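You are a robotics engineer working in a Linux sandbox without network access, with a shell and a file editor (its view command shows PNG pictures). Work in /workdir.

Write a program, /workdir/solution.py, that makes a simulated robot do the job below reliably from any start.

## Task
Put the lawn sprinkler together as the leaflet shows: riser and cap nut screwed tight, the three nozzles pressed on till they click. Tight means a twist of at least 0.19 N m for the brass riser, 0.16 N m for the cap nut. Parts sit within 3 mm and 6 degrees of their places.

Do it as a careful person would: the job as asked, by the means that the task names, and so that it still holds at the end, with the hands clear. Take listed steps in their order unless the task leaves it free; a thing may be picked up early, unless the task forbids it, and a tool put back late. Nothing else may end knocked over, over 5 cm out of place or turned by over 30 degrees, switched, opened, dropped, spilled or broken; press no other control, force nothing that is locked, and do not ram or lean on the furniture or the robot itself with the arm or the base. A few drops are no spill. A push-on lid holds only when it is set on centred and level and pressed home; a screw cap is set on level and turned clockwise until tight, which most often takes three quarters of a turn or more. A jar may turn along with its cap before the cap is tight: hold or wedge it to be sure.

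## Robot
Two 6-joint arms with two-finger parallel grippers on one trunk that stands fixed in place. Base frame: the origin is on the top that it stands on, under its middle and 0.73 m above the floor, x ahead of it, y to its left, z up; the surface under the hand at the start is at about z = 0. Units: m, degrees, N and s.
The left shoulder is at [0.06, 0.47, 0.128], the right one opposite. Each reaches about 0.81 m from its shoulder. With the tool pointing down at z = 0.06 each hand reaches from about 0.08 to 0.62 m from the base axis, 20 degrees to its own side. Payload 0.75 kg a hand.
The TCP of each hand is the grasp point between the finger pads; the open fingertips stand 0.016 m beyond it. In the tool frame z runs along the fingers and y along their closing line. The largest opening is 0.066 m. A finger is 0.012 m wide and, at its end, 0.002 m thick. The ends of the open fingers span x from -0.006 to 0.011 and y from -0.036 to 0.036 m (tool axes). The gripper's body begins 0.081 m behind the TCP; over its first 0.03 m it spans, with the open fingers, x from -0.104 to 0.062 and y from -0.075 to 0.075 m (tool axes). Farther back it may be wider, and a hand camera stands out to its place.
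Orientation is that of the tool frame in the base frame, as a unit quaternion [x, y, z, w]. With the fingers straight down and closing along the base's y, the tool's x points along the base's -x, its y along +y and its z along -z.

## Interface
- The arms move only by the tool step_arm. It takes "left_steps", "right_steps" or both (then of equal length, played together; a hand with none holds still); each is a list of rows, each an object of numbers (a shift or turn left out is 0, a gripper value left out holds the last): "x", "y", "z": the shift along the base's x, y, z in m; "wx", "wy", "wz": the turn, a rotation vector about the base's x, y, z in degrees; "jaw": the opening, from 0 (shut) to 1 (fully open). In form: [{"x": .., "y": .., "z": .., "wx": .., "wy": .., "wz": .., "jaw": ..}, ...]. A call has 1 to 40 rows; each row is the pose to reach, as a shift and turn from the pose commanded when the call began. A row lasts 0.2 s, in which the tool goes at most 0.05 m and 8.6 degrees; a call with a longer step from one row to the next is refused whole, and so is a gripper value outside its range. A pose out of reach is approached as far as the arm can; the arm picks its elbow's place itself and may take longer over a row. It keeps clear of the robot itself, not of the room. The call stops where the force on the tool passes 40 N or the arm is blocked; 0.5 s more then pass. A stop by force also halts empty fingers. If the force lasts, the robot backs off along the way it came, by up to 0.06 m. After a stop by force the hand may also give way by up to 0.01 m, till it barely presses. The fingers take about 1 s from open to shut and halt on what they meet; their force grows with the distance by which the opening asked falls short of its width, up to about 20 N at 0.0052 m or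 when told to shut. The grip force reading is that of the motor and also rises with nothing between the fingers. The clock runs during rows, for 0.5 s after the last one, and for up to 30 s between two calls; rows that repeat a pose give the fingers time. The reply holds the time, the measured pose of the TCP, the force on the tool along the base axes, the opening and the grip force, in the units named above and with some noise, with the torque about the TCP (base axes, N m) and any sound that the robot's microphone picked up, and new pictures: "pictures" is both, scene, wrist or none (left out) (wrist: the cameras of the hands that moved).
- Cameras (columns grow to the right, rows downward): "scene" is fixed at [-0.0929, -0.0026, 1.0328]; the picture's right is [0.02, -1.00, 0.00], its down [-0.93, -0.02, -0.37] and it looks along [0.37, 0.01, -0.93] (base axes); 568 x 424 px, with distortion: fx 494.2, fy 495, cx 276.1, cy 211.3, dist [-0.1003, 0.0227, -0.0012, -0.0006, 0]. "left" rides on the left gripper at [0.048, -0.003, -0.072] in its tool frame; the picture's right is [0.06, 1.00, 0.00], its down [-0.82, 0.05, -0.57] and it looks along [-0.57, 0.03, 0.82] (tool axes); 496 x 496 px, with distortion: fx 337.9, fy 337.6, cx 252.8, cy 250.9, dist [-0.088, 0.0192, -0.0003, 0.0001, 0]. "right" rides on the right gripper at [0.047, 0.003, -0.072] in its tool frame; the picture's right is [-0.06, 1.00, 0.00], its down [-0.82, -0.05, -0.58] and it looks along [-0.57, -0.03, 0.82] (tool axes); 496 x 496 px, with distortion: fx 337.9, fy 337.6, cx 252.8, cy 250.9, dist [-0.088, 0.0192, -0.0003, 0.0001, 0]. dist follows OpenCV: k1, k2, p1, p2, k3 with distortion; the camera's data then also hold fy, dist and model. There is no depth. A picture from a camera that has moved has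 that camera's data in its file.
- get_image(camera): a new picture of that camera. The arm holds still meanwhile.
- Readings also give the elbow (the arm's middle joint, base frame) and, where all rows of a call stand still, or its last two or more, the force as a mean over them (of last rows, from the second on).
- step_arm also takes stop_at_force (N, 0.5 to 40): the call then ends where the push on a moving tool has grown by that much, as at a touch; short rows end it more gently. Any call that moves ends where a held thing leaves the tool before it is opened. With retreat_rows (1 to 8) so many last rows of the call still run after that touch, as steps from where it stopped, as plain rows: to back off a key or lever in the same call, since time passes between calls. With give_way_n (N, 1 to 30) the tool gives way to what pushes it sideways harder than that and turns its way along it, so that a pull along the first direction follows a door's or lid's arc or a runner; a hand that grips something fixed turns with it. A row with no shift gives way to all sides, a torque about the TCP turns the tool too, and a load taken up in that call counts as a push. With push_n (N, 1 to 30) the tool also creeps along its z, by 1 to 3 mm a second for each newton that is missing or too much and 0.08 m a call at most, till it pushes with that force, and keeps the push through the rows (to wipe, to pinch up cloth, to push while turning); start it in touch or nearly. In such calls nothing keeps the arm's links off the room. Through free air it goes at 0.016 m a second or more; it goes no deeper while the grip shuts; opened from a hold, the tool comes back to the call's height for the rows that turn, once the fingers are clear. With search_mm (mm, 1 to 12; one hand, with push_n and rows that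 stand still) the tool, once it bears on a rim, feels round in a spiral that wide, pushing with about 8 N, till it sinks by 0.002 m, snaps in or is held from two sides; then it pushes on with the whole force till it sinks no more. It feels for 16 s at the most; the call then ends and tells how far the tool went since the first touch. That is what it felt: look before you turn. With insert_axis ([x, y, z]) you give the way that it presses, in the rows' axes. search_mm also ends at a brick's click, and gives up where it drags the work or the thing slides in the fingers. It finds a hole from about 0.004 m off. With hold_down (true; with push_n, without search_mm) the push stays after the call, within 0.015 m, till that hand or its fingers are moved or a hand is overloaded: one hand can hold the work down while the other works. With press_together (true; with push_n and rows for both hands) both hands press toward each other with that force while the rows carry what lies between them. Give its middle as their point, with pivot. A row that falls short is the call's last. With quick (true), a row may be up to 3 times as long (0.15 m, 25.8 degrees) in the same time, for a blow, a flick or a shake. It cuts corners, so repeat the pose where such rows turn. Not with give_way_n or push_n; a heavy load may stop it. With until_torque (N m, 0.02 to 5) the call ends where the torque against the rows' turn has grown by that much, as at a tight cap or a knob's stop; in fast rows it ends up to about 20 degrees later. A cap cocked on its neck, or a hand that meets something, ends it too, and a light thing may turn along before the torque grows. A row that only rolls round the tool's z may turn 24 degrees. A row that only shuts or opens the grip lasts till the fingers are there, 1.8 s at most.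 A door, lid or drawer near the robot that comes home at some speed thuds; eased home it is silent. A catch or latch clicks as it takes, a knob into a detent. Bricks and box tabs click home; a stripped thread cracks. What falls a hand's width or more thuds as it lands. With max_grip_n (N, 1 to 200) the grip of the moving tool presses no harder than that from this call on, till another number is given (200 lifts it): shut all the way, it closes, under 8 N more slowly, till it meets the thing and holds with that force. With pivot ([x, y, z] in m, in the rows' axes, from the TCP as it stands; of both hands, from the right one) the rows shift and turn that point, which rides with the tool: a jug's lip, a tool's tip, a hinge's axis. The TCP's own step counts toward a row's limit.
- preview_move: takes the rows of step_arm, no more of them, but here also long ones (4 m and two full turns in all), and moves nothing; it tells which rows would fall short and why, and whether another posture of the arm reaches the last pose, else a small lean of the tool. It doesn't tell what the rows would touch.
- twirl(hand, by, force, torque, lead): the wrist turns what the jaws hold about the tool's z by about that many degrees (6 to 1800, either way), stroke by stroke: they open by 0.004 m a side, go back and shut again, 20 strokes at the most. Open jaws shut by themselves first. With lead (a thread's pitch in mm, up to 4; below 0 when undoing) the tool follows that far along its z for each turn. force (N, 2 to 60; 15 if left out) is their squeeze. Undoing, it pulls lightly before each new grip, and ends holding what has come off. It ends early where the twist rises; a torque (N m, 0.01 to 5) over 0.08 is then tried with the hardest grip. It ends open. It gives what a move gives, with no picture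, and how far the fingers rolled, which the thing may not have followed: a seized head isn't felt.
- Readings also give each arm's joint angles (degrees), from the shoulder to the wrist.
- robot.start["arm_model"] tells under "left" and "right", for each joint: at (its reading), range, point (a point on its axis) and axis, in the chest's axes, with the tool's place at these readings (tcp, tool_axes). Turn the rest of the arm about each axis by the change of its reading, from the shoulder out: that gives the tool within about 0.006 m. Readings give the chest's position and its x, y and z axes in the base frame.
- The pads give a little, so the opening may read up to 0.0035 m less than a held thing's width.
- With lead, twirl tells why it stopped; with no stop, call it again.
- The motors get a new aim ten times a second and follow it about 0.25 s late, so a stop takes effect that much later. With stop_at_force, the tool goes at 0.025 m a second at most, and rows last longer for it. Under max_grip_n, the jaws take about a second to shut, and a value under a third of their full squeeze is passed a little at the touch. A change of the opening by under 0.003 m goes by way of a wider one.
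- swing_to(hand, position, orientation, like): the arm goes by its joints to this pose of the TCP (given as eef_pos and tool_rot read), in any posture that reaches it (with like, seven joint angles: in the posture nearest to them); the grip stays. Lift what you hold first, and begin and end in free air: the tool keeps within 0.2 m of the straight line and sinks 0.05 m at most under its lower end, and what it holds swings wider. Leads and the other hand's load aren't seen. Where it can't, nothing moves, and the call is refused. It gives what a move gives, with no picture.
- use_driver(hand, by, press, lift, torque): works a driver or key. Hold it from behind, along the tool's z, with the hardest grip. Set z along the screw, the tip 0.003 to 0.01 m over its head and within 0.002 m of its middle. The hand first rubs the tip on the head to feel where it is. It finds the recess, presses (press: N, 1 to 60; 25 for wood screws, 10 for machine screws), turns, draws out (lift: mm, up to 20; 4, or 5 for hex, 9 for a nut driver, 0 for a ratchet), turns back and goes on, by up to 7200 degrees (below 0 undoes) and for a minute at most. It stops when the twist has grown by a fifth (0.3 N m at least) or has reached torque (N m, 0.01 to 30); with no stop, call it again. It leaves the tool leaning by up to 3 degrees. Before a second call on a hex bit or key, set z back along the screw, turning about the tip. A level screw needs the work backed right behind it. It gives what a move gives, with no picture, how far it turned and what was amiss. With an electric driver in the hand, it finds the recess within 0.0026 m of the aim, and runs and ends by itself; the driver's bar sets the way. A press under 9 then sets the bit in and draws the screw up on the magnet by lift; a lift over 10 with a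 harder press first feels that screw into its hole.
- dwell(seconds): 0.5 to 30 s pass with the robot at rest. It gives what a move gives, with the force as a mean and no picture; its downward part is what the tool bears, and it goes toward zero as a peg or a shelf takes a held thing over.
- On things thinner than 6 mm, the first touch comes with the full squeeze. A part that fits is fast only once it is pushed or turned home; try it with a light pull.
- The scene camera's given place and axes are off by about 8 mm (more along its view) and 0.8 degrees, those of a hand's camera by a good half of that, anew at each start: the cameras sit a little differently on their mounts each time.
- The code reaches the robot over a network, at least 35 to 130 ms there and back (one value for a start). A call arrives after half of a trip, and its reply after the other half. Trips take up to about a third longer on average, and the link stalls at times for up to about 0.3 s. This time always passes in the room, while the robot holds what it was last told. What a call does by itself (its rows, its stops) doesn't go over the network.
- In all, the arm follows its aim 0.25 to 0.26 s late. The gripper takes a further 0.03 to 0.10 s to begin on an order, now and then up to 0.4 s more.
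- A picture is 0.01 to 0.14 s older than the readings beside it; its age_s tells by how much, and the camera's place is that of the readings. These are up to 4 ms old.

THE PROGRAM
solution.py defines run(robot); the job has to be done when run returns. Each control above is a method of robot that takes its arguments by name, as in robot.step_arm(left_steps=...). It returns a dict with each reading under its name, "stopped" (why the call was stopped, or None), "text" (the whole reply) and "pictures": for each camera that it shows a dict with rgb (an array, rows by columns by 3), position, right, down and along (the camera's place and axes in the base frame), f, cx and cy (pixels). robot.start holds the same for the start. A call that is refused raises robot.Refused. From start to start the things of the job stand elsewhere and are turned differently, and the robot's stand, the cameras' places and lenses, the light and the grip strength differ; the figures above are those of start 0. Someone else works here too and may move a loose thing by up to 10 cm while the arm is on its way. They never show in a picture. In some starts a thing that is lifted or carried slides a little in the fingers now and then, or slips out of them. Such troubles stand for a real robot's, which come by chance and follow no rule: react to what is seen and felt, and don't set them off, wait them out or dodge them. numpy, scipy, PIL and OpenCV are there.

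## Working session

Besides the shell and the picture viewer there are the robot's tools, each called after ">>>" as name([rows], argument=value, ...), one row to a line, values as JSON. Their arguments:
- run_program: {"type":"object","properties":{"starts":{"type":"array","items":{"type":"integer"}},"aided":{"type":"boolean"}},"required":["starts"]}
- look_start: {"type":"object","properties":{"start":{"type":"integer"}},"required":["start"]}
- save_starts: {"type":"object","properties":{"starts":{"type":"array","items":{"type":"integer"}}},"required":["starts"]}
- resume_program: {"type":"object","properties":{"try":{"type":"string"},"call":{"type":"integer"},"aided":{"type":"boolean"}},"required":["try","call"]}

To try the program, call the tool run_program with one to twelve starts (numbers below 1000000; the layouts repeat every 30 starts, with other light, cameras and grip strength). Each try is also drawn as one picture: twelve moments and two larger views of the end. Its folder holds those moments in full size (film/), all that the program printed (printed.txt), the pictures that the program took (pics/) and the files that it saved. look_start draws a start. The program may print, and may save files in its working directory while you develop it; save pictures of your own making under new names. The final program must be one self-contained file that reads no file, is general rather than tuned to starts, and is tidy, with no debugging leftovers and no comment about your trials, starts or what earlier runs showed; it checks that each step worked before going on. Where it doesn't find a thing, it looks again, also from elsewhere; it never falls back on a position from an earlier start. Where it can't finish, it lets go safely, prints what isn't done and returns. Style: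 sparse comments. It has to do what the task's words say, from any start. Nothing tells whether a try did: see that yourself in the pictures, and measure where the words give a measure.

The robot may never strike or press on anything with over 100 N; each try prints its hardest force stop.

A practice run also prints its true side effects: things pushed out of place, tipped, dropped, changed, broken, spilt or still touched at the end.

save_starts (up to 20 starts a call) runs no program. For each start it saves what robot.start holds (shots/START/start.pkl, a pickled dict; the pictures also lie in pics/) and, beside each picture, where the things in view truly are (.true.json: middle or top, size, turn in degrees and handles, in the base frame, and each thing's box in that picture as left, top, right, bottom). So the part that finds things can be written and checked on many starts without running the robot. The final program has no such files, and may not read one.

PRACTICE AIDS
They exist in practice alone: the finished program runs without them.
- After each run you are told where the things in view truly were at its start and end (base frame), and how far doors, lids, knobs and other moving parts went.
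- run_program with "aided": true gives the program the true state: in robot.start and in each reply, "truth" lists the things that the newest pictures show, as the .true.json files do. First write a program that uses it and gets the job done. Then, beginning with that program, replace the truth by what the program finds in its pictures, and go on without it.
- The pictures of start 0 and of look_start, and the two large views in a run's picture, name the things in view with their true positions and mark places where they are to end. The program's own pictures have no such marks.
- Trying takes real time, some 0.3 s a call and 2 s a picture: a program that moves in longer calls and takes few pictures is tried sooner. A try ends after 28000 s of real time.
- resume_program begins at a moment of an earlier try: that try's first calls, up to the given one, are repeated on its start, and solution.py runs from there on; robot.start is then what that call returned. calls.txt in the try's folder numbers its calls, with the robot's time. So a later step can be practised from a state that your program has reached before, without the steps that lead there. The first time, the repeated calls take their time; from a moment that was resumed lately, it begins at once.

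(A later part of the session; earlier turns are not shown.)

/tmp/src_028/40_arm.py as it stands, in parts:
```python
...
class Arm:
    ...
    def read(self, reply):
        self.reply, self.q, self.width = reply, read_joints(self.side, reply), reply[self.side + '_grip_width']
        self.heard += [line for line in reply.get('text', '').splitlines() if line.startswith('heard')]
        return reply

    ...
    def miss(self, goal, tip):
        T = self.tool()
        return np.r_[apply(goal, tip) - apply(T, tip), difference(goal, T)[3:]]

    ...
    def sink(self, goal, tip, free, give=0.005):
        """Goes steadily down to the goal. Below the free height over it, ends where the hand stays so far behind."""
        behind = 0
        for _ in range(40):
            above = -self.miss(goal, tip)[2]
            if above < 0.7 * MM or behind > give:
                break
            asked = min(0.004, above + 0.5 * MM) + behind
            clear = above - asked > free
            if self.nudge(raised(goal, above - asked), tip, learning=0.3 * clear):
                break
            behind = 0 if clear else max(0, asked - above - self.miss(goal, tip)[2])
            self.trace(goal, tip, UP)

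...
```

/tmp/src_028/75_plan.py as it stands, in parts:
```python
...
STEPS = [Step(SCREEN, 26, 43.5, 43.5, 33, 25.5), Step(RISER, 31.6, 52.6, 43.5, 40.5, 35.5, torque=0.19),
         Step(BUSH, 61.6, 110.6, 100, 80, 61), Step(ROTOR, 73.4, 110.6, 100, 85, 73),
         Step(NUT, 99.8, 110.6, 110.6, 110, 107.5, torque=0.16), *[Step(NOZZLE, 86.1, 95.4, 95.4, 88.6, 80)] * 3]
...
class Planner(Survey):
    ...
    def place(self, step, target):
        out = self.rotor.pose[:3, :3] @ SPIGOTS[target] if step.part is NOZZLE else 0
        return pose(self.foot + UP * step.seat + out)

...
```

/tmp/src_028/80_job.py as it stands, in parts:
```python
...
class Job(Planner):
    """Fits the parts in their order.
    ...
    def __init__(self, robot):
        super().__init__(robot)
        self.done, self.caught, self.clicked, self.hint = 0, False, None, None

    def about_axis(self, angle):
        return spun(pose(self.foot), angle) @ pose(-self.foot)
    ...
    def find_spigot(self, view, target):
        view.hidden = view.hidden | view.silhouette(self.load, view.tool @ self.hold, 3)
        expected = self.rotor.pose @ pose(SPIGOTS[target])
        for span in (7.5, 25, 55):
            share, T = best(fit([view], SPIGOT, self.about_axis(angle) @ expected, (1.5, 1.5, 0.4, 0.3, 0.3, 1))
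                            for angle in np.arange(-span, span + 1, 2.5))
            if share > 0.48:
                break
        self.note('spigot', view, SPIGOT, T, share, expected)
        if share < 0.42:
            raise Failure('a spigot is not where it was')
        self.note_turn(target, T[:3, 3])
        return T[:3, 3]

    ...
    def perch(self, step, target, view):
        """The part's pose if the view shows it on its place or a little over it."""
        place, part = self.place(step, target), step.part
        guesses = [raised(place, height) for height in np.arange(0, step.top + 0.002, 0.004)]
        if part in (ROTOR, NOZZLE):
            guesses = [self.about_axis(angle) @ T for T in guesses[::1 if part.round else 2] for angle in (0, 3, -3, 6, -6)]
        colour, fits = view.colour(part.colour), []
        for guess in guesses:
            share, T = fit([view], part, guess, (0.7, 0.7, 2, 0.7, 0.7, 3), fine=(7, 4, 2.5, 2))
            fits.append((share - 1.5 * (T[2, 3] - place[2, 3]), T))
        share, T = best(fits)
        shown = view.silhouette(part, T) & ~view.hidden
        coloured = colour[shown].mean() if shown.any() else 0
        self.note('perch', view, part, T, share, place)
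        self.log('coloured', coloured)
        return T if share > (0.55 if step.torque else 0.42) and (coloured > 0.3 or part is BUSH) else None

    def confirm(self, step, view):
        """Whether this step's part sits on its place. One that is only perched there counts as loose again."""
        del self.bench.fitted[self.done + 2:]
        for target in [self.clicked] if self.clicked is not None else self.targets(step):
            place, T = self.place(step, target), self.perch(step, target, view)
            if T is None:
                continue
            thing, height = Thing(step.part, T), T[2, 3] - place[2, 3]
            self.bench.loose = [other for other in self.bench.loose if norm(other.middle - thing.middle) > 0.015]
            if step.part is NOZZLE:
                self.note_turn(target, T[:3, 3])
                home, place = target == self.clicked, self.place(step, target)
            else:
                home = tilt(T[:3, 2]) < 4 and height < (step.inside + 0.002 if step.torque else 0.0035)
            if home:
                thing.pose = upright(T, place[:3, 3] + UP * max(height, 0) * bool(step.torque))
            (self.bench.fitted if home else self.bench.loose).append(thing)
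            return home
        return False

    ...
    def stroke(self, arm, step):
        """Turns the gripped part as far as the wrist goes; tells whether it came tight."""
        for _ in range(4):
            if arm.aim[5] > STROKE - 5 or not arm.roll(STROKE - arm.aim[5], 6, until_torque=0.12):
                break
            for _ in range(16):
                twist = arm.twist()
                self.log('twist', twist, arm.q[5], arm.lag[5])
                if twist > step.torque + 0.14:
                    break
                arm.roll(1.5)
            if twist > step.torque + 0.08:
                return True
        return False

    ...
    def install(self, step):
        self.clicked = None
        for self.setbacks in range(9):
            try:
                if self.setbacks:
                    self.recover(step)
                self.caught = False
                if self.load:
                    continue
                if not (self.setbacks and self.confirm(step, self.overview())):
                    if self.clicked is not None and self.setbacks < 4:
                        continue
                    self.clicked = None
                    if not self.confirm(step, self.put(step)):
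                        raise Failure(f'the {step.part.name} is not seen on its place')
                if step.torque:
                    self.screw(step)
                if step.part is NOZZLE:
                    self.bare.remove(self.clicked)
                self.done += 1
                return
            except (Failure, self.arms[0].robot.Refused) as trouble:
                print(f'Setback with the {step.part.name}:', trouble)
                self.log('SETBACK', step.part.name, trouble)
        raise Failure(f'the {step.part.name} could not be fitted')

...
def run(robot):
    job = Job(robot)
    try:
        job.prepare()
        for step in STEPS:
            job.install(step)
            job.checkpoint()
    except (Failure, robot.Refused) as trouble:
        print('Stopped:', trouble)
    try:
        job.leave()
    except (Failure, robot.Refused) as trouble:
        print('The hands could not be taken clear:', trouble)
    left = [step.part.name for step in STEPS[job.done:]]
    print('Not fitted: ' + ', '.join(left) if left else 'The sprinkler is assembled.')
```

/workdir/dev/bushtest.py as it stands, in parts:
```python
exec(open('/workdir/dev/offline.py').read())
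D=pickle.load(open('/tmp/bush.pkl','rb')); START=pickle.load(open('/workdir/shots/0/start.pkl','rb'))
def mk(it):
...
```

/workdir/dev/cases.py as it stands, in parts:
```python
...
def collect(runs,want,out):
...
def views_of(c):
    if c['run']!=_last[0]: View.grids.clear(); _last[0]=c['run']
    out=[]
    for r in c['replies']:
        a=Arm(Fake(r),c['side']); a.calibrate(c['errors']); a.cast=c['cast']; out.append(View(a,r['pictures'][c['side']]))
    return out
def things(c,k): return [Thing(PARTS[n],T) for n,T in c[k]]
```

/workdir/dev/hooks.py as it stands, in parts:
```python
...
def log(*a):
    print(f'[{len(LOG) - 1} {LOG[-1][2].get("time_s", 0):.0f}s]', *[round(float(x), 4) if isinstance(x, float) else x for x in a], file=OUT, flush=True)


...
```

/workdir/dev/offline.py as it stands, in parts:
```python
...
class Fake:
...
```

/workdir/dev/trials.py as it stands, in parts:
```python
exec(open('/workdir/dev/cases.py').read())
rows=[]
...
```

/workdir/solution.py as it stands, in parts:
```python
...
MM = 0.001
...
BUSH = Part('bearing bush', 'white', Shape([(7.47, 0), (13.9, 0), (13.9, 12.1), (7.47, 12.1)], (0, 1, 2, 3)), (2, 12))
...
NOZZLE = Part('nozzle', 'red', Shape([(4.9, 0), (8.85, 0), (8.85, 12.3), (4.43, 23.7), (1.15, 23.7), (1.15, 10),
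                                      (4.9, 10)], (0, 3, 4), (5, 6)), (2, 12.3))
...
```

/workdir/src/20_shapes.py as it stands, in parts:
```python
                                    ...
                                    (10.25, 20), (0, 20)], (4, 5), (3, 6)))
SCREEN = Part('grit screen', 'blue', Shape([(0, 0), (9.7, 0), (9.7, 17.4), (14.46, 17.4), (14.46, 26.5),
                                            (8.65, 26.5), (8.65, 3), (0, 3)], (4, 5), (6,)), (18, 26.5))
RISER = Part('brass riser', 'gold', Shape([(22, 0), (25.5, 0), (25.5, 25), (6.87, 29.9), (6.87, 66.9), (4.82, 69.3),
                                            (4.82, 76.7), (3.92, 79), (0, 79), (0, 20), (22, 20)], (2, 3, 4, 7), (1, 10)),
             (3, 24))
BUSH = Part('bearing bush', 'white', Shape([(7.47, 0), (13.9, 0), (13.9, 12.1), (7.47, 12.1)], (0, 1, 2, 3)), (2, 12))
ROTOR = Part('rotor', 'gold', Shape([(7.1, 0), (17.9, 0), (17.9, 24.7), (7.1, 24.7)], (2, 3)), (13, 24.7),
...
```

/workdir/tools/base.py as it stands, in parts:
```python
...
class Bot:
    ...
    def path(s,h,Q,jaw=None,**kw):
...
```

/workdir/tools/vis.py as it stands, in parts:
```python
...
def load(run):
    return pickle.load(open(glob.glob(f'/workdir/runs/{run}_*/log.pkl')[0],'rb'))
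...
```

```bash
cd /workdir; cat > /tmp/s2.py <<'EOF'
import glob,re,collections,numpy as np
D=collections.defaultdict(list)
for f in sorted(glob.glob('/workdir/runs/02[678]_start*/out.txt')):
    for l in open(f):
        m=re.match(r'\[(\d+) \d+s\] (held|perch|loose|spigot|foot|rotor) (.*?) share ([\d.]+)',l)
        if m: D[m.group(2),m.group(3)].append((float(m.group(4)),f[14:17]+'/'+f[23:26]+'/'+m.group(1)))
for k,v in sorted(D.items()):
    v.sort(); print(k,len(v),'pct5 %.2f med %.2f'%(v[len(v)//20][0],v[len(v)//2][0]),' '.join('%.2f:%s'%x for x in v[:6]))
EOF
python3 /tmp/s2.py
cat > /tmp/n1.py <<'EOF'
exec(open('/workdir/dev/cases.py').read())
import collections
if not os.path.exists('/tmp/perch.pkl'):
    seen=collections.Counter()
    collect(['028'],lambda v:v['tag']=='perch' and v['part'] in('brass riser','bearing bush','rotor','grit screen') and (v['part']!='brass riser' or v['T'][2,3]<0.0455),'/tmp/perch.pkl')
C=pickle.load(open('/tmp/perch.pkl','rb')); res=collections.defaultdict(list)
for c in C:
    k=[s.part.name for s in STEPS].index(c['part'])+1; v=views_of(c)[0]
    job=Job(Fake(pickle.load(open('/workdir/shots/0/start.pkl','rb')))); job.bench.fitted=things(c,'fitted'); out=[]
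    job.note=lambda tag,view,part,T,share,place: out.extend([share,(T[2,3]-place[2,3])*1e3]); job.log=lambda t,x: out.append(x)
    ok=job.perch(STEPS[k],0,v) is not None
    res[STEPS[k].part.name].append(('*' if ok else '')+'%.2f/%.0f/%.2f'%tuple(out))
for k,v in res.items(): print(k,' '.join(v))
EOF
timeout 500 python3 /tmp/n1.py
```

```text
('foot', 'foot') 1064 pct5 0.76 med 0.90 0.61:026/349/335 0.62:027/375/147 0.64:026/349/338 0.65:026/349/349 0.70:027/375/131 0.70:028/382/320
('held', 'bearing bush') 152 pct5 0.53 med 0.67 0.49:026/343/283 0.49:028/384/236 0.52:026/349/238 0.52:027/375/309 0.53:026/335/273 0.53:026/341/207
('held', 'brass riser') 181 pct5 0.60 med 0.73 0.51:027/370/187 0.52:026/343/118 0.54:027/380/193 0.56:028/405/117 0.57:026/343/115 0.57:027/375/131
('held', 'cap nut') 167 pct5 0.62 med 0.77 0.30:028/400/670 0.44:028/400/672 0.46:028/400/675 0.52:028/400/683 0.58:027/374/433 0.60:028/399/340
('held', 'grit screen') 149 pct5 0.67 med 0.74 0.62:027/364/111 0.63:028/382/85 0.64:028/389/106 0.65:027/374/112 0.65:028/384/85 0.66:027/368/86
('held', 'nozzle') 1814 pct5 0.70 med 0.84 0.29:026/353/586 0.45:026/353/588 0.52:028/389/673 0.53:028/389/544 0.56:026/353/590 0.56:028/389/541
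('held', 'rotor') 131 pct5 0.41 med 0.55 0.36:026/353/243 0.38:027/364/295 0.40:027/364/299 0.40:028/386/279 0.41:026/353/277 0.41:027/364/313
('loose', 'bearing bush') 42 pct5 0.54 med 0.80 0.01:027/369/285 0.52:026/335/266 0.54:028/400/249 0.55:026/333/248 0.57:026/349/225 0.58:027/370/303
('loose', 'brass riser') 41 pct5 0.67 med 0.84 0.03:027/374/164 0.52:027/370/140 0.67:028/389/133 0.68:028/405/109 0.69:027/375/122 0.70:028/386/112
('loose', 'cap nut') 43 pct5 0.57 med 0.77 0.12:028/389/297 0.49:028/400/371 0.57:028/400/347 0.58:027/372/297 0.61:027/362/280 0.64:028/387/352
('loose', 'grit screen') 41 pct5 0.72 med 0.85 0.09:027/375/77 0.12:027/366/82 0.72:028/388/78 0.73:027/372/85 0.73:028/400/78 0.74:026/349/72
('loose', 'nozzle') 136 pct5 0.64 med 0.84 0.02:027/380/527 0.03:028/385/1045 0.46:026/341/516 0.50:026/343/593 0.55:027/374/672 0.57:027/368/623
('loose', 'rotor') 32 pct5 0.66 med 0.76 0.66:026/349/267 0.66:027/362/243 0.68:026/349/290 0.68:028/385/277 0.69:027/374/362 0.70:026/343/334
('perch', 'bearing bush') 35 pct5 0.48 med 0.67 0.23:027/369/291 0.48:026/349/265 0.51:028/405/268 0.52:027/375/344 0.53:028/389/260 0.54:028/400/284
('perch', 'brass riser') 201 pct5 0.74 med 0.87 0.18:027/375/165 0.23:027/369/121 0.28:027/374/170 0.69:028/386/160 0.70:028/389/161 0.71:028/400/213
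('perch', 'cap nut') 341 pct5 0.29 med 0.85 0.12:028/400/689 0.17:027/369/430 0.17:027/369/502 0.17:028/389/303 0.17:028/400/815 0.18:027/369/382
('perch', 'grit screen') 69 pct5 0.19 med 0.27 0.18:026/338/77 0.18:027/375/83 0.19:026/339/69 0.19:026/344/193 0.20:026/338/153 0.20:026/339/37
('perch', 'nozzle') 116 pct5 0.28 med 0.79 0.12:028/389/585 0.15:028/382/860 0.21:026/335/595 0.22:027/375/599 0.23:026/335/595 0.28:027/372/682
('perch', 'rotor') 32 pct5 0.53 med 0.66 0.18:026/349/282 0.53:026/349/321 0.53:027/375/378 0.56:026/343/365 0.59:028/400/320 0.60:028/405/328
('rotor', 'rotor') 34 pct5 0.39 med 0.54 0.38:028/389/871 0.39:028/384/1103 0.40:026/349/667 0.42:028/405/1190 0.43:028/385/1043 0.45:027/374/795
('spigot', 'spigot') 1055 pct5 0.53 med 0.68 0.34:028/382/841 0.37:028/389/760 0.38:028/389/851 0.40:028/388/742 0.41:026/349/648 0.43:028/389/849
61
brass riser 0.15/12/0.00 0.15/0/0.00 0.15/-1/0.00 0.13/12/0.00 0.19/-0/0.00 0.16/9/0.00 0.16/12/0.04 0.21/4/0.00 0.29/-0/0.00 0.19/4/0.00 0.16/-0/0.00 0.22/4/0.00
bearing bush 0.21/-0/0.02 0.21/15/0.11 0.20/-0/0.01 0.13/-0/0.01 0.12/-0/0.01 0.14/24/0.05 0.21/-1/0.01 0.26/0/0.03 0.24/20/0.15 0.17/20/0.06 0.25/0/0.00 0.20/-0/0.01 0.22/-0/0.01 0.28/44/0.44 0.19/0/0.02 0.30/-0/0.00 0.28/-1/0.00 0.26/-0/0.00 0.21/-0/0.00 0.21/-1/0.01 0.19/24/0.03 0.24/-0/0.01 0.22/0/0.01
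rotor 0.19/0/0.31 0.19/8/0.30 0.19/7/0.29 0.14/-1/0.18 0.19/0/0.31 0.25/0/0.40 0.20/-0/0.30 0.25/-1/0.31 0.20/-0/0.29 0.24/9/0.31 0.21/-0/0.27 0.26/0/0.39 0.25/1/0.29 0.17/0/0.17
cap nut 0.28/8/0.69 0.13/13/0.58 0.11/9/0.16 0.28/-1/0.86 0.33/-4/0.90 0.19/0/0.82 0.17/-2/0.86 0.14/0/0.32 0.23/8/0.73 0.18/0/0.83 0.23/1/0.79 0.20/12/0.46
```

```bash
cd /workdir; grep -h "SETBACK" -r runs/02[3-8]_start*/out.txt | sed 's/^\[[^]]*\] SETBACK //; s/in row [0-9]* ([a-z]* hand)//' | cut -c1-90 | sort | uniq -c | sort -rn | head -30; grep "left the tool\|not in the fingers" runs/0*_start*/out.txt | grep SETBACK | cut -c1-110; grep -h "perch grit" runs/02[78]*/out.txt | awk '{printf "%s ", $7}'
```

```text
     35 grit screen the arm was stopped : the force on the tool passed its limit at 40 N (the read
     13 cap nut the fingers cannot get at the cap nut
      6 grit screen the arm was stopped : the arm was blocked; the commanded pose is now the measu
      5 nozzle a spigot is not where it was
      3 nozzle the nozzle has shifted in the fingers
      3 nozzle the nozzle did not click
      3 grit screen the grit screen is not where it was
      3 grit screen the arm was stopped : the arm was blocked (upper arm on something outside); th
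      3 bearing bush the bearing bush is not seen on its place
      2 nozzle the nozzle is not where it was
      2 nozzle the nozzle could not be lined up
      2 cap nut the cap nut is not on its thread
      1 rotor the rotor is not in the fingers
      1 nozzle the nozzle would not go on
      1 nozzle the nozzle is not seen on its place
      1 grit screen the arm was stopped : the force on the tool passed its limit at 42 N (the read
      1 cap nut the cap nut would not go on
      1 cap nut the cap nut is not where it was
      1 cap nut the cap nut is not seen on its place
      1 cap nut the cap nut has shifted in the fingers
      1 cap nut the arm was stopped : the held thing left the tool; the commanded pose is now the 
      1 cap nut row 30 steps farther than a row can; nothing moved
      1 brass riser the brass riser is not where it was
      1 brass riser the brass riser is not in the fingers
      1 brass riser the brass riser has shifted in the fingers
      1 bearing bush the bearing bush is not where it was
runs/026_start349/out.txt:[275 437s] SETBACK rotor the rotor is not in the fingers
runs/027_start369/out.txt:[115 202s] SETBACK brass riser the brass riser is not in the fingers
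runs/028_start400/out.txt:[356 590s] SETBACK cap nut the arm was stopped in row 8 (left hand): the held thing 
0.94 0.83 0.21 0.88 0.82 0.86 0.82 0.70 0.92 0.18 0.75 0.79 0.95 0.91 0.82 0.81 0.80 0.84 0.89 0.78 0.87 0.71 0.91 0.75 0.95 0.76 
```

```bash
cd /workdir; grep "SETBACK" runs/02[3-8]_start*/out.txt | sed 's/\/out.txt:\[[^]]*\] SETBACK//; s/in row [0-9]* ([a-z]* hand)//; s/runs\///' | cut -c1-75 | grep "stopped\|get at\|row 30\|shifted" | uniq -c; grep -B14 -A22 "SETBACK brass riser the brass riser is not in" runs/027_start369/out.txt | grep -v "step left" | cut -c1-170;  grep -B10 -A8 "SETBACK rotor the rotor is not in" runs/026_start349/out.txt | grep -v "step left" | cut -c1-170
```

```text
      1 023_start330 cap nut row 30 steps farther than a row can; nothing moved
      9 026_start334 grit screen the arm was stopped : the force on the tool passed
      9 026_start338 grit screen the arm was stopped : the force on the tool passed
      1 026_start339 grit screen the arm was stopped : the arm was blocked; the com
      1 026_start339 grit screen the arm was stopped : the arm was blocked (upper a
      4 026_start339 grit screen the arm was stopped : the arm was blocked; the com
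      1 026_start339 grit screen the arm was stopped : the arm was blocked (upper a
      1 026_start339 grit screen the arm was stopped : the arm was blocked; the com
      1 026_start339 grit screen the arm was stopped : the arm was blocked (upper a
      9 026_start344 grit screen the arm was stopped : the force on the tool passed
      9 026_start350 grit screen the arm was stopped : the force on the tool passed
      7 027_start369 cap nut the fingers cannot get at the cap nut
      1 027_start372 cap nut the cap nut has shifted in the fingers
      1 027_start372 nozzle the nozzle has shifted in the fingers
      1 027_start375 brass riser the brass riser has shifted in the fingers
      1 028_start382 nozzle the nozzle has shifted in the fingers
      1 028_start385 nozzle the nozzle has shifted in the fingers
      1 028_start400 cap nut the arm was stopped : the held thing left the tool; th
      6 028_start400 cap nut the fingers cannot get at the cap nut
[102 187s] held grit screen share 0.80 pos [365.04 127.78  39.97] tilt 0.4 moved [ 0.13 -0.06  0.11 -0.13 -0.16 -0.  ] TRUE [0.365, 0.13] 0.038 t4 y132
[102 187s] SEAT grit screen [ 0.   -0.25  1.39] inside 7.0 tilt 0.4271
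[106 191s] foot foot share 0.79 pos [365.43 128.14  12.38] tilt 0.2 moved [ 0.4   0.11 -0.21 -0.11 -0.11 -0.  ] TRUE [0.384, 0.13] 0.012 t0 y-90
[106 191s] perch grit screen share 0.86 pos [365.19 128.25  39.26] tilt 0.3 moved [-0.24  0.11  0.88 -0.19 -0.26  0.  ] TRUE [0.365, 0.13] 0.038 t0 y133
[106 191s] coloured 0.806823
[106 191s] CHECKPOINT 1
[106 191s] plan brass riser 3.0485 direct left 10.0 squeeze 0.0
[108 195s] loose brass riser share 0.84 pos [374.39 -34.02  12.02] tilt 0.2 moved [-3.08 -0.04  0.74  0.26 -0.12 -0.  ] TRUE [0.376, -0.032] 0.012 t0 y10
[111 197s] at grasp [-0.48 -0.54 -0.74 -0.02 -0.19 -0.43]
[113 200s] gripped 0.0499 31.3
[115 202s] SETBACK brass riser the brass riser is not in the fingers
[121 210s] foot foot share 0.78 pos [365.6  127.82  12.06] tilt 0.0 moved [ 0.17 -0.32 -0.33 -0.03  0.   -0.  ] TRUE [0.384, 0.13] 0.012 t0 y-90
[121 210s] perch brass riser share 0.23 pos [365.53 127.58  47.87] tilt 0.1 moved [-0.07 -0.23  4.22  0.02  0.08  0.  ] TRUE [0.377, -0.029] 0.012 t0 y5
[121 210s] coloured 0.0
[127 223s] examined brass riser share 1.65 pos [376.22 -31.35  11.24] tilt 0.0 moved  TRUE [0.377, -0.029] 0.012 t0 y5
[127 223s] plan brass riser 4.0354 direct left 10.0 squeeze 0.0
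[129 227s] loose brass riser share 0.84 pos [375.49 -31.09  12.01] tilt 0.2 moved [-0.72  0.26  0.77  0.22  0.08  0.  ] TRUE [0.377, -0.029] 0.012 t0 y5
[133 230s] at grasp [ 0.06  0.15  0.    0.09 -0.32 -0.27]
[135 233s] gripped 0.049 31.8
[137 235s] held brass riser share 0.69 pos [374.2  -30.79  38.95] tilt 1.1 moved [-0.75  0.68  0.68  0.35  0.56 -0.  ] TRUE [0.376, -0.029] 0.038 t1 y5
[139 238s] held brass riser share 0.72 pos [367.17 127.46  99.72] tilt 0.8 moved [-0.05  0.01 -0.02  0.06  0.04  0.  ] TRUE [0.367, 0.13] 0.099 t1 y3
[139 238s] foot foot share 0.91 pos [364.87 127.98  12.27] tilt 0.1 moved [-0.73  0.17  0.21 -0.08 -0.03 -0.  ] TRUE [0.384, 0.13] 0.012 t0 y-90
[142 241s] held brass riser share 0.67 pos [365.29 128.06  81.44] tilt 0.4 moved [-0.07 -0.01 -0.02 -0.05  0.14  0.  ] TRUE [0.366, 0.13] 0.081 t0 y3
[142 241s] foot foot share 0.93 pos [365.43 127.4   12.45] tilt 0.2 moved [ 0.56 -0.59  0.18  0.13  0.17  0.  ] TRUE [0.384, 0.13] 0.012 t0 y-90
[265 425s] CHECKPOINT 3
[265 425s] plan rotor 0.0089 direct left 0.0 squeeze 0.0
[267 429s] loose rotor share 0.66 pos [303.53 379.86  12.13] tilt 0.2 moved [-0.51  0.72  0.27  0.    0.22  0.35] TRUE [0.316, 0.373] 0.012 t0 y-83
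[271 433s] at grasp [-0.21  0.13  0.34  0.04  0.14 -0.39]
[273 435s] gripped 0.0352 22.6
[275 437s]    text: stopped in row 1 (left hand): the held thing left the tool; the commanded pose is now the measured one
[275 437s] SETBACK rotor the rotor is not in the fingers
[282 446s] foot foot share 0.98 pos [365.52  79.44  11.9 ] tilt 0.0 moved [-0.1   0.18 -0.26 -0.04  0.01 -0.  ] TRUE [0.384, 0.08] 0.012 t0 y-90
[282 446s] perch rotor share 0.18 pos [365.55  79.14  85.28] tilt 0.2 moved [ 0.03 -0.3  -0.02  0.13  0.11  5.63] TRUE [0.314, 0.372] 0.012 t0 y-82
[282 446s] coloured 0.16039531
[288 460s] examined rotor share 1.55 pos [302.28 377.36  11.82] tilt 0.0 moved  TRUE [0.314, 0.372] 0.012 t0 y-82
[288 460s] plan rotor 0.0084 direct left 0.0 squeeze 0.0
[290 464s] loose rotor share 0.68 pos [301.77 378.12  11.88] tilt 0.3 moved [-0.51  0.75  0.06 -0.08  0.25  0.37] TRUE [0.314, 0.372] 0.012 t0 y-82
```

```bash
cd /workdir; grep "cap nut" runs/027_start369/out.txt | grep -v "perch" | cut -c1-170 | head -32; python3 - <<'EOF'
import pickle
L=pickle.load(open('/workdir/runs/027_start369/log.pkl','rb'))
seen={}
for n,kw,r in L[300:480]:
    for t in r.get('truth') or []: seen[t['name'],round(t['centre'][0],1),round(t['centre'][1],1)]=t
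for k,t in sorted(seen.items()): print(t['name'],t['centre'],t.get('size'),t['foot_top_z'],t['tilt'],t['yaw'])
EOF
```

```text
[52 109s] examined cap nut share 1.53 pos [ 504.2  -135.14   25.66] tilt 165.4 moved  TRUE [0.502, -0.133] 0.012 t0 y151
[376 569s] SETBACK cap nut the fingers cannot get at the cap nut
[399 607s] examined cap nut share 1.63 pos [ 504.05 -131.03    9.17] tilt 15.1 moved  TRUE [0.502, -0.133] 0.012 t0 y151
[399 607s] SETBACK cap nut the fingers cannot get at the cap nut
[423 652s] examined cap nut share 1.60 pos [ 506.32 -132.83    8.34] tilt 12.3 moved  TRUE [0.502, -0.133] 0.012 t0 y151
[423 652s] SETBACK cap nut the fingers cannot get at the cap nut
[447 693s] examined cap nut share 1.51 pos [ 506.7  -133.35    9.58] tilt 15.1 moved  TRUE [0.502, -0.133] 0.012 t0 y151
[447 693s] SETBACK cap nut the fingers cannot get at the cap nut
[471 738s] examined cap nut share 1.54 pos [ 506.6  -133.29    8.89] tilt 14.5 moved  TRUE [0.502, -0.133] 0.012 t0 y151
[471 738s] SETBACK cap nut the fingers cannot get at the cap nut
[495 785s] examined cap nut share 1.58 pos [ 506.87 -133.35    9.03] tilt 15.5 moved  TRUE [0.502, -0.133] 0.012 t0 y151
[495 785s] SETBACK cap nut the fingers cannot get at the cap nut
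[519 830s] examined cap nut share 1.62 pos [ 503.98 -131.36    9.02] tilt 13.8 moved  TRUE [0.502, -0.133] 0.012 t0 y151
[519 830s] SETBACK cap nut the fingers cannot get at the cap nut
[543 872s] examined cap nut share 1.51 pos [ 504.06 -135.19   11.98] tilt 0.0 moved  TRUE [0.502, -0.133] 0.012 t0 y151
[543 872s] plan cap nut inf shift right 30.0 squeeze 0.0
[545 880s] loose cap nut share 0.84 pos [ 504.23 -133.47    8.94] tilt 0.2 moved [ 0.17  1.72 -3.04 -0.17  0.13  0.  ] TRUE [0.502, -0.133] 0.012 t0 y151
[553 887s] held cap nut share 0.68 pos [ 503.39 -134.92   41.01] tilt 0.5 moved [-2.7  -1.54  1.69 -0.15  0.7  -0.01] TRUE [0.503, -0.134] 0.042 t0 y151
[555 892s] held cap nut share 0.75 pos [168.04  70.25  28.47] tilt 6.1 moved [ 0.1   0.54 -0.73 -0.4  -0.2   0.02] TRUE [0.167, 0.076] 0.026 t5 y-147
[569 910s] examined cap nut share 1.68 pos [169.09  73.71   0.22] tilt 14.6 moved  TRUE [0.169, 0.076] 0.0 t0 y-148
[569 910s] plan cap nut 0.0524 direct left 0.0 squeeze 0.0
[572 921s] loose cap nut share 0.96 pos [168.36  75.36   1.65] tilt 3.4 moved [-0.73  1.65  1.44 -8.24 -7.77 -0.21] TRUE [0.169, 0.076] 0.0 t0 y-148
[580 928s] held cap nut share 0.77 pos [167.54  75.62  29.86] tilt 1.3 moved [ 1.7  -1.46  0.73 -3.62 -2.85 -0.11] TRUE [0.168, 0.077] 0.029 t1 y-151
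[582 932s] held cap nut share 0.87 pos [366.89 130.11 152.39] tilt 1.2 moved [-0.33  0.33  0.2   0.72  0.79  0.01] TRUE [0.367, 0.132] 0.152 t1 y-145
[586 935s] held cap nut share 0.88 pos [365.49 127.18 139.17] tilt 0.2 moved [-0.07  0.1   0.07  0.2   0.19  0.  ] TRUE [0.365, 0.129] 0.139 t1 y-145
[594 942s] held cap nut share 0.95 pos [364.97 128.22 120.94] tilt 1.0 moved [-1.17  1.    0.17  1.04  1.    0.01] TRUE [0.365, 0.13] 0.121 t0 y-151
[594 942s] SEAT cap nut [-0.49  0.22  9.18] inside 10.2 tilt 0.9506
arm nozzle [0.207, -0.019, 0.012] [0.018, 0.018, 0.024] [0.0, 0.024] 0 -7.0
arm nozzle [0.326, -0.101, 0.024] [0.018, 0.018, 0.024] [0.012, 0.036] 0 -66.0
arm nozzle [0.429, -0.022, 0.024] [0.018, 0.018, 0.024] [0.012, 0.036] 0 170.0
bearing bush [0.179, -0.033, 0.035] [0.028, 0.027, 0.012] [0.029, 0.041] 0 116.0
bearing bush [0.366, 0.129, 0.08] [0.028, 0.027, 0.012] [0.074, 0.086] 0 -158.0Traceback (most recent call last):
  File "<stdin>", line 6, in <module>
KeyError: 'foot_top_z'
```

```bash
cd /workdir; python3 - <<'EOF'
def sub(p,a,b):
    s=open(p).read(); assert s.count(a)==1,(p,a); open(p,'w').write(s.replace(a,b))
sub('src/40_arm.py','''        """Goes steadily down to the goal. Below the free height over it, ends where the hand stays so far behind."""
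        behind = 0
        for _ in range(40):
            above = -self.miss(goal, tip)[2]
            if above < 0.7 * MM or behind > give:
                break''','''        """Goes steadily down to the goal or a stall. Below the free height it pushes till it is so far behind."""
        behind = stalls = 0
        for _ in range(40):
            above = -self.miss(goal, tip)[2]
            if above < 0.7 * MM or behind > give or stalls > 2:
                break''')
sub('src/40_arm.py','''            behind = 0 if clear else max(0, asked - above - self.miss(goal, tip)[2])
''','''            gained = above + self.miss(goal, tip)[2]
            behind = 0 if clear else max(0, asked - gained)
            stalls = stalls + 1 if clear and gained < 0.5 * MM else 0
''')
sub('src/80_job.py','if share < 0.42:','if share < 0.33:')
sub('src/80_job.py',"""        return T if share > (0.55 if step.torque else 0.42) and (coloured > 0.3 or part is BUSH) else None
""","""        needed = 0.55 if step.torque else 0.33 if part is NOZZLE else 0.42
        return T if share > needed and (coloured > 0.3 or part is BUSH) else None
""")
sub('src/80_job.py','if step.torque else 0.0035)','if step.torque else 0.006)')
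sub('src/80_job.py','''            if twist > step.torque + 0.08:
''','''            if twist > step.torque + 0.08:
                print(f'The {step.part.name} holds against {twist:.2f} N m.')
''')
sub('src/80_job.py','''        self.done, self.caught, self.clicked, self.hint = 0, False, None, None
''','''        self.done, self.caught, self.clicked, self.hint = 0, False, None, None
        self.troubles = (Failure, robot.Refused, ValueError, cv2.error)
''')
sub('src/80_job.py','except (Failure, self.arms[0].robot.Refused) as trouble','except self.troubles as trouble')
s=open('src/80_job.py').read().replace('except (Failure, robot.Refused) as trouble','except job.troubles as trouble'); open('src/80_job.py','w').write(s)
EOF
grep -n "troubles" src/80_job.py; dev/build.sh 2600; grep -c exp15 solution.py
```

```text
17:        self.troubles = (Failure, robot.Refused, ValueError, cv2.error)
320:            except self.troubles as trouble:
345:    except job.troubles as trouble:
349:    except job.troubles as trouble:
0
```

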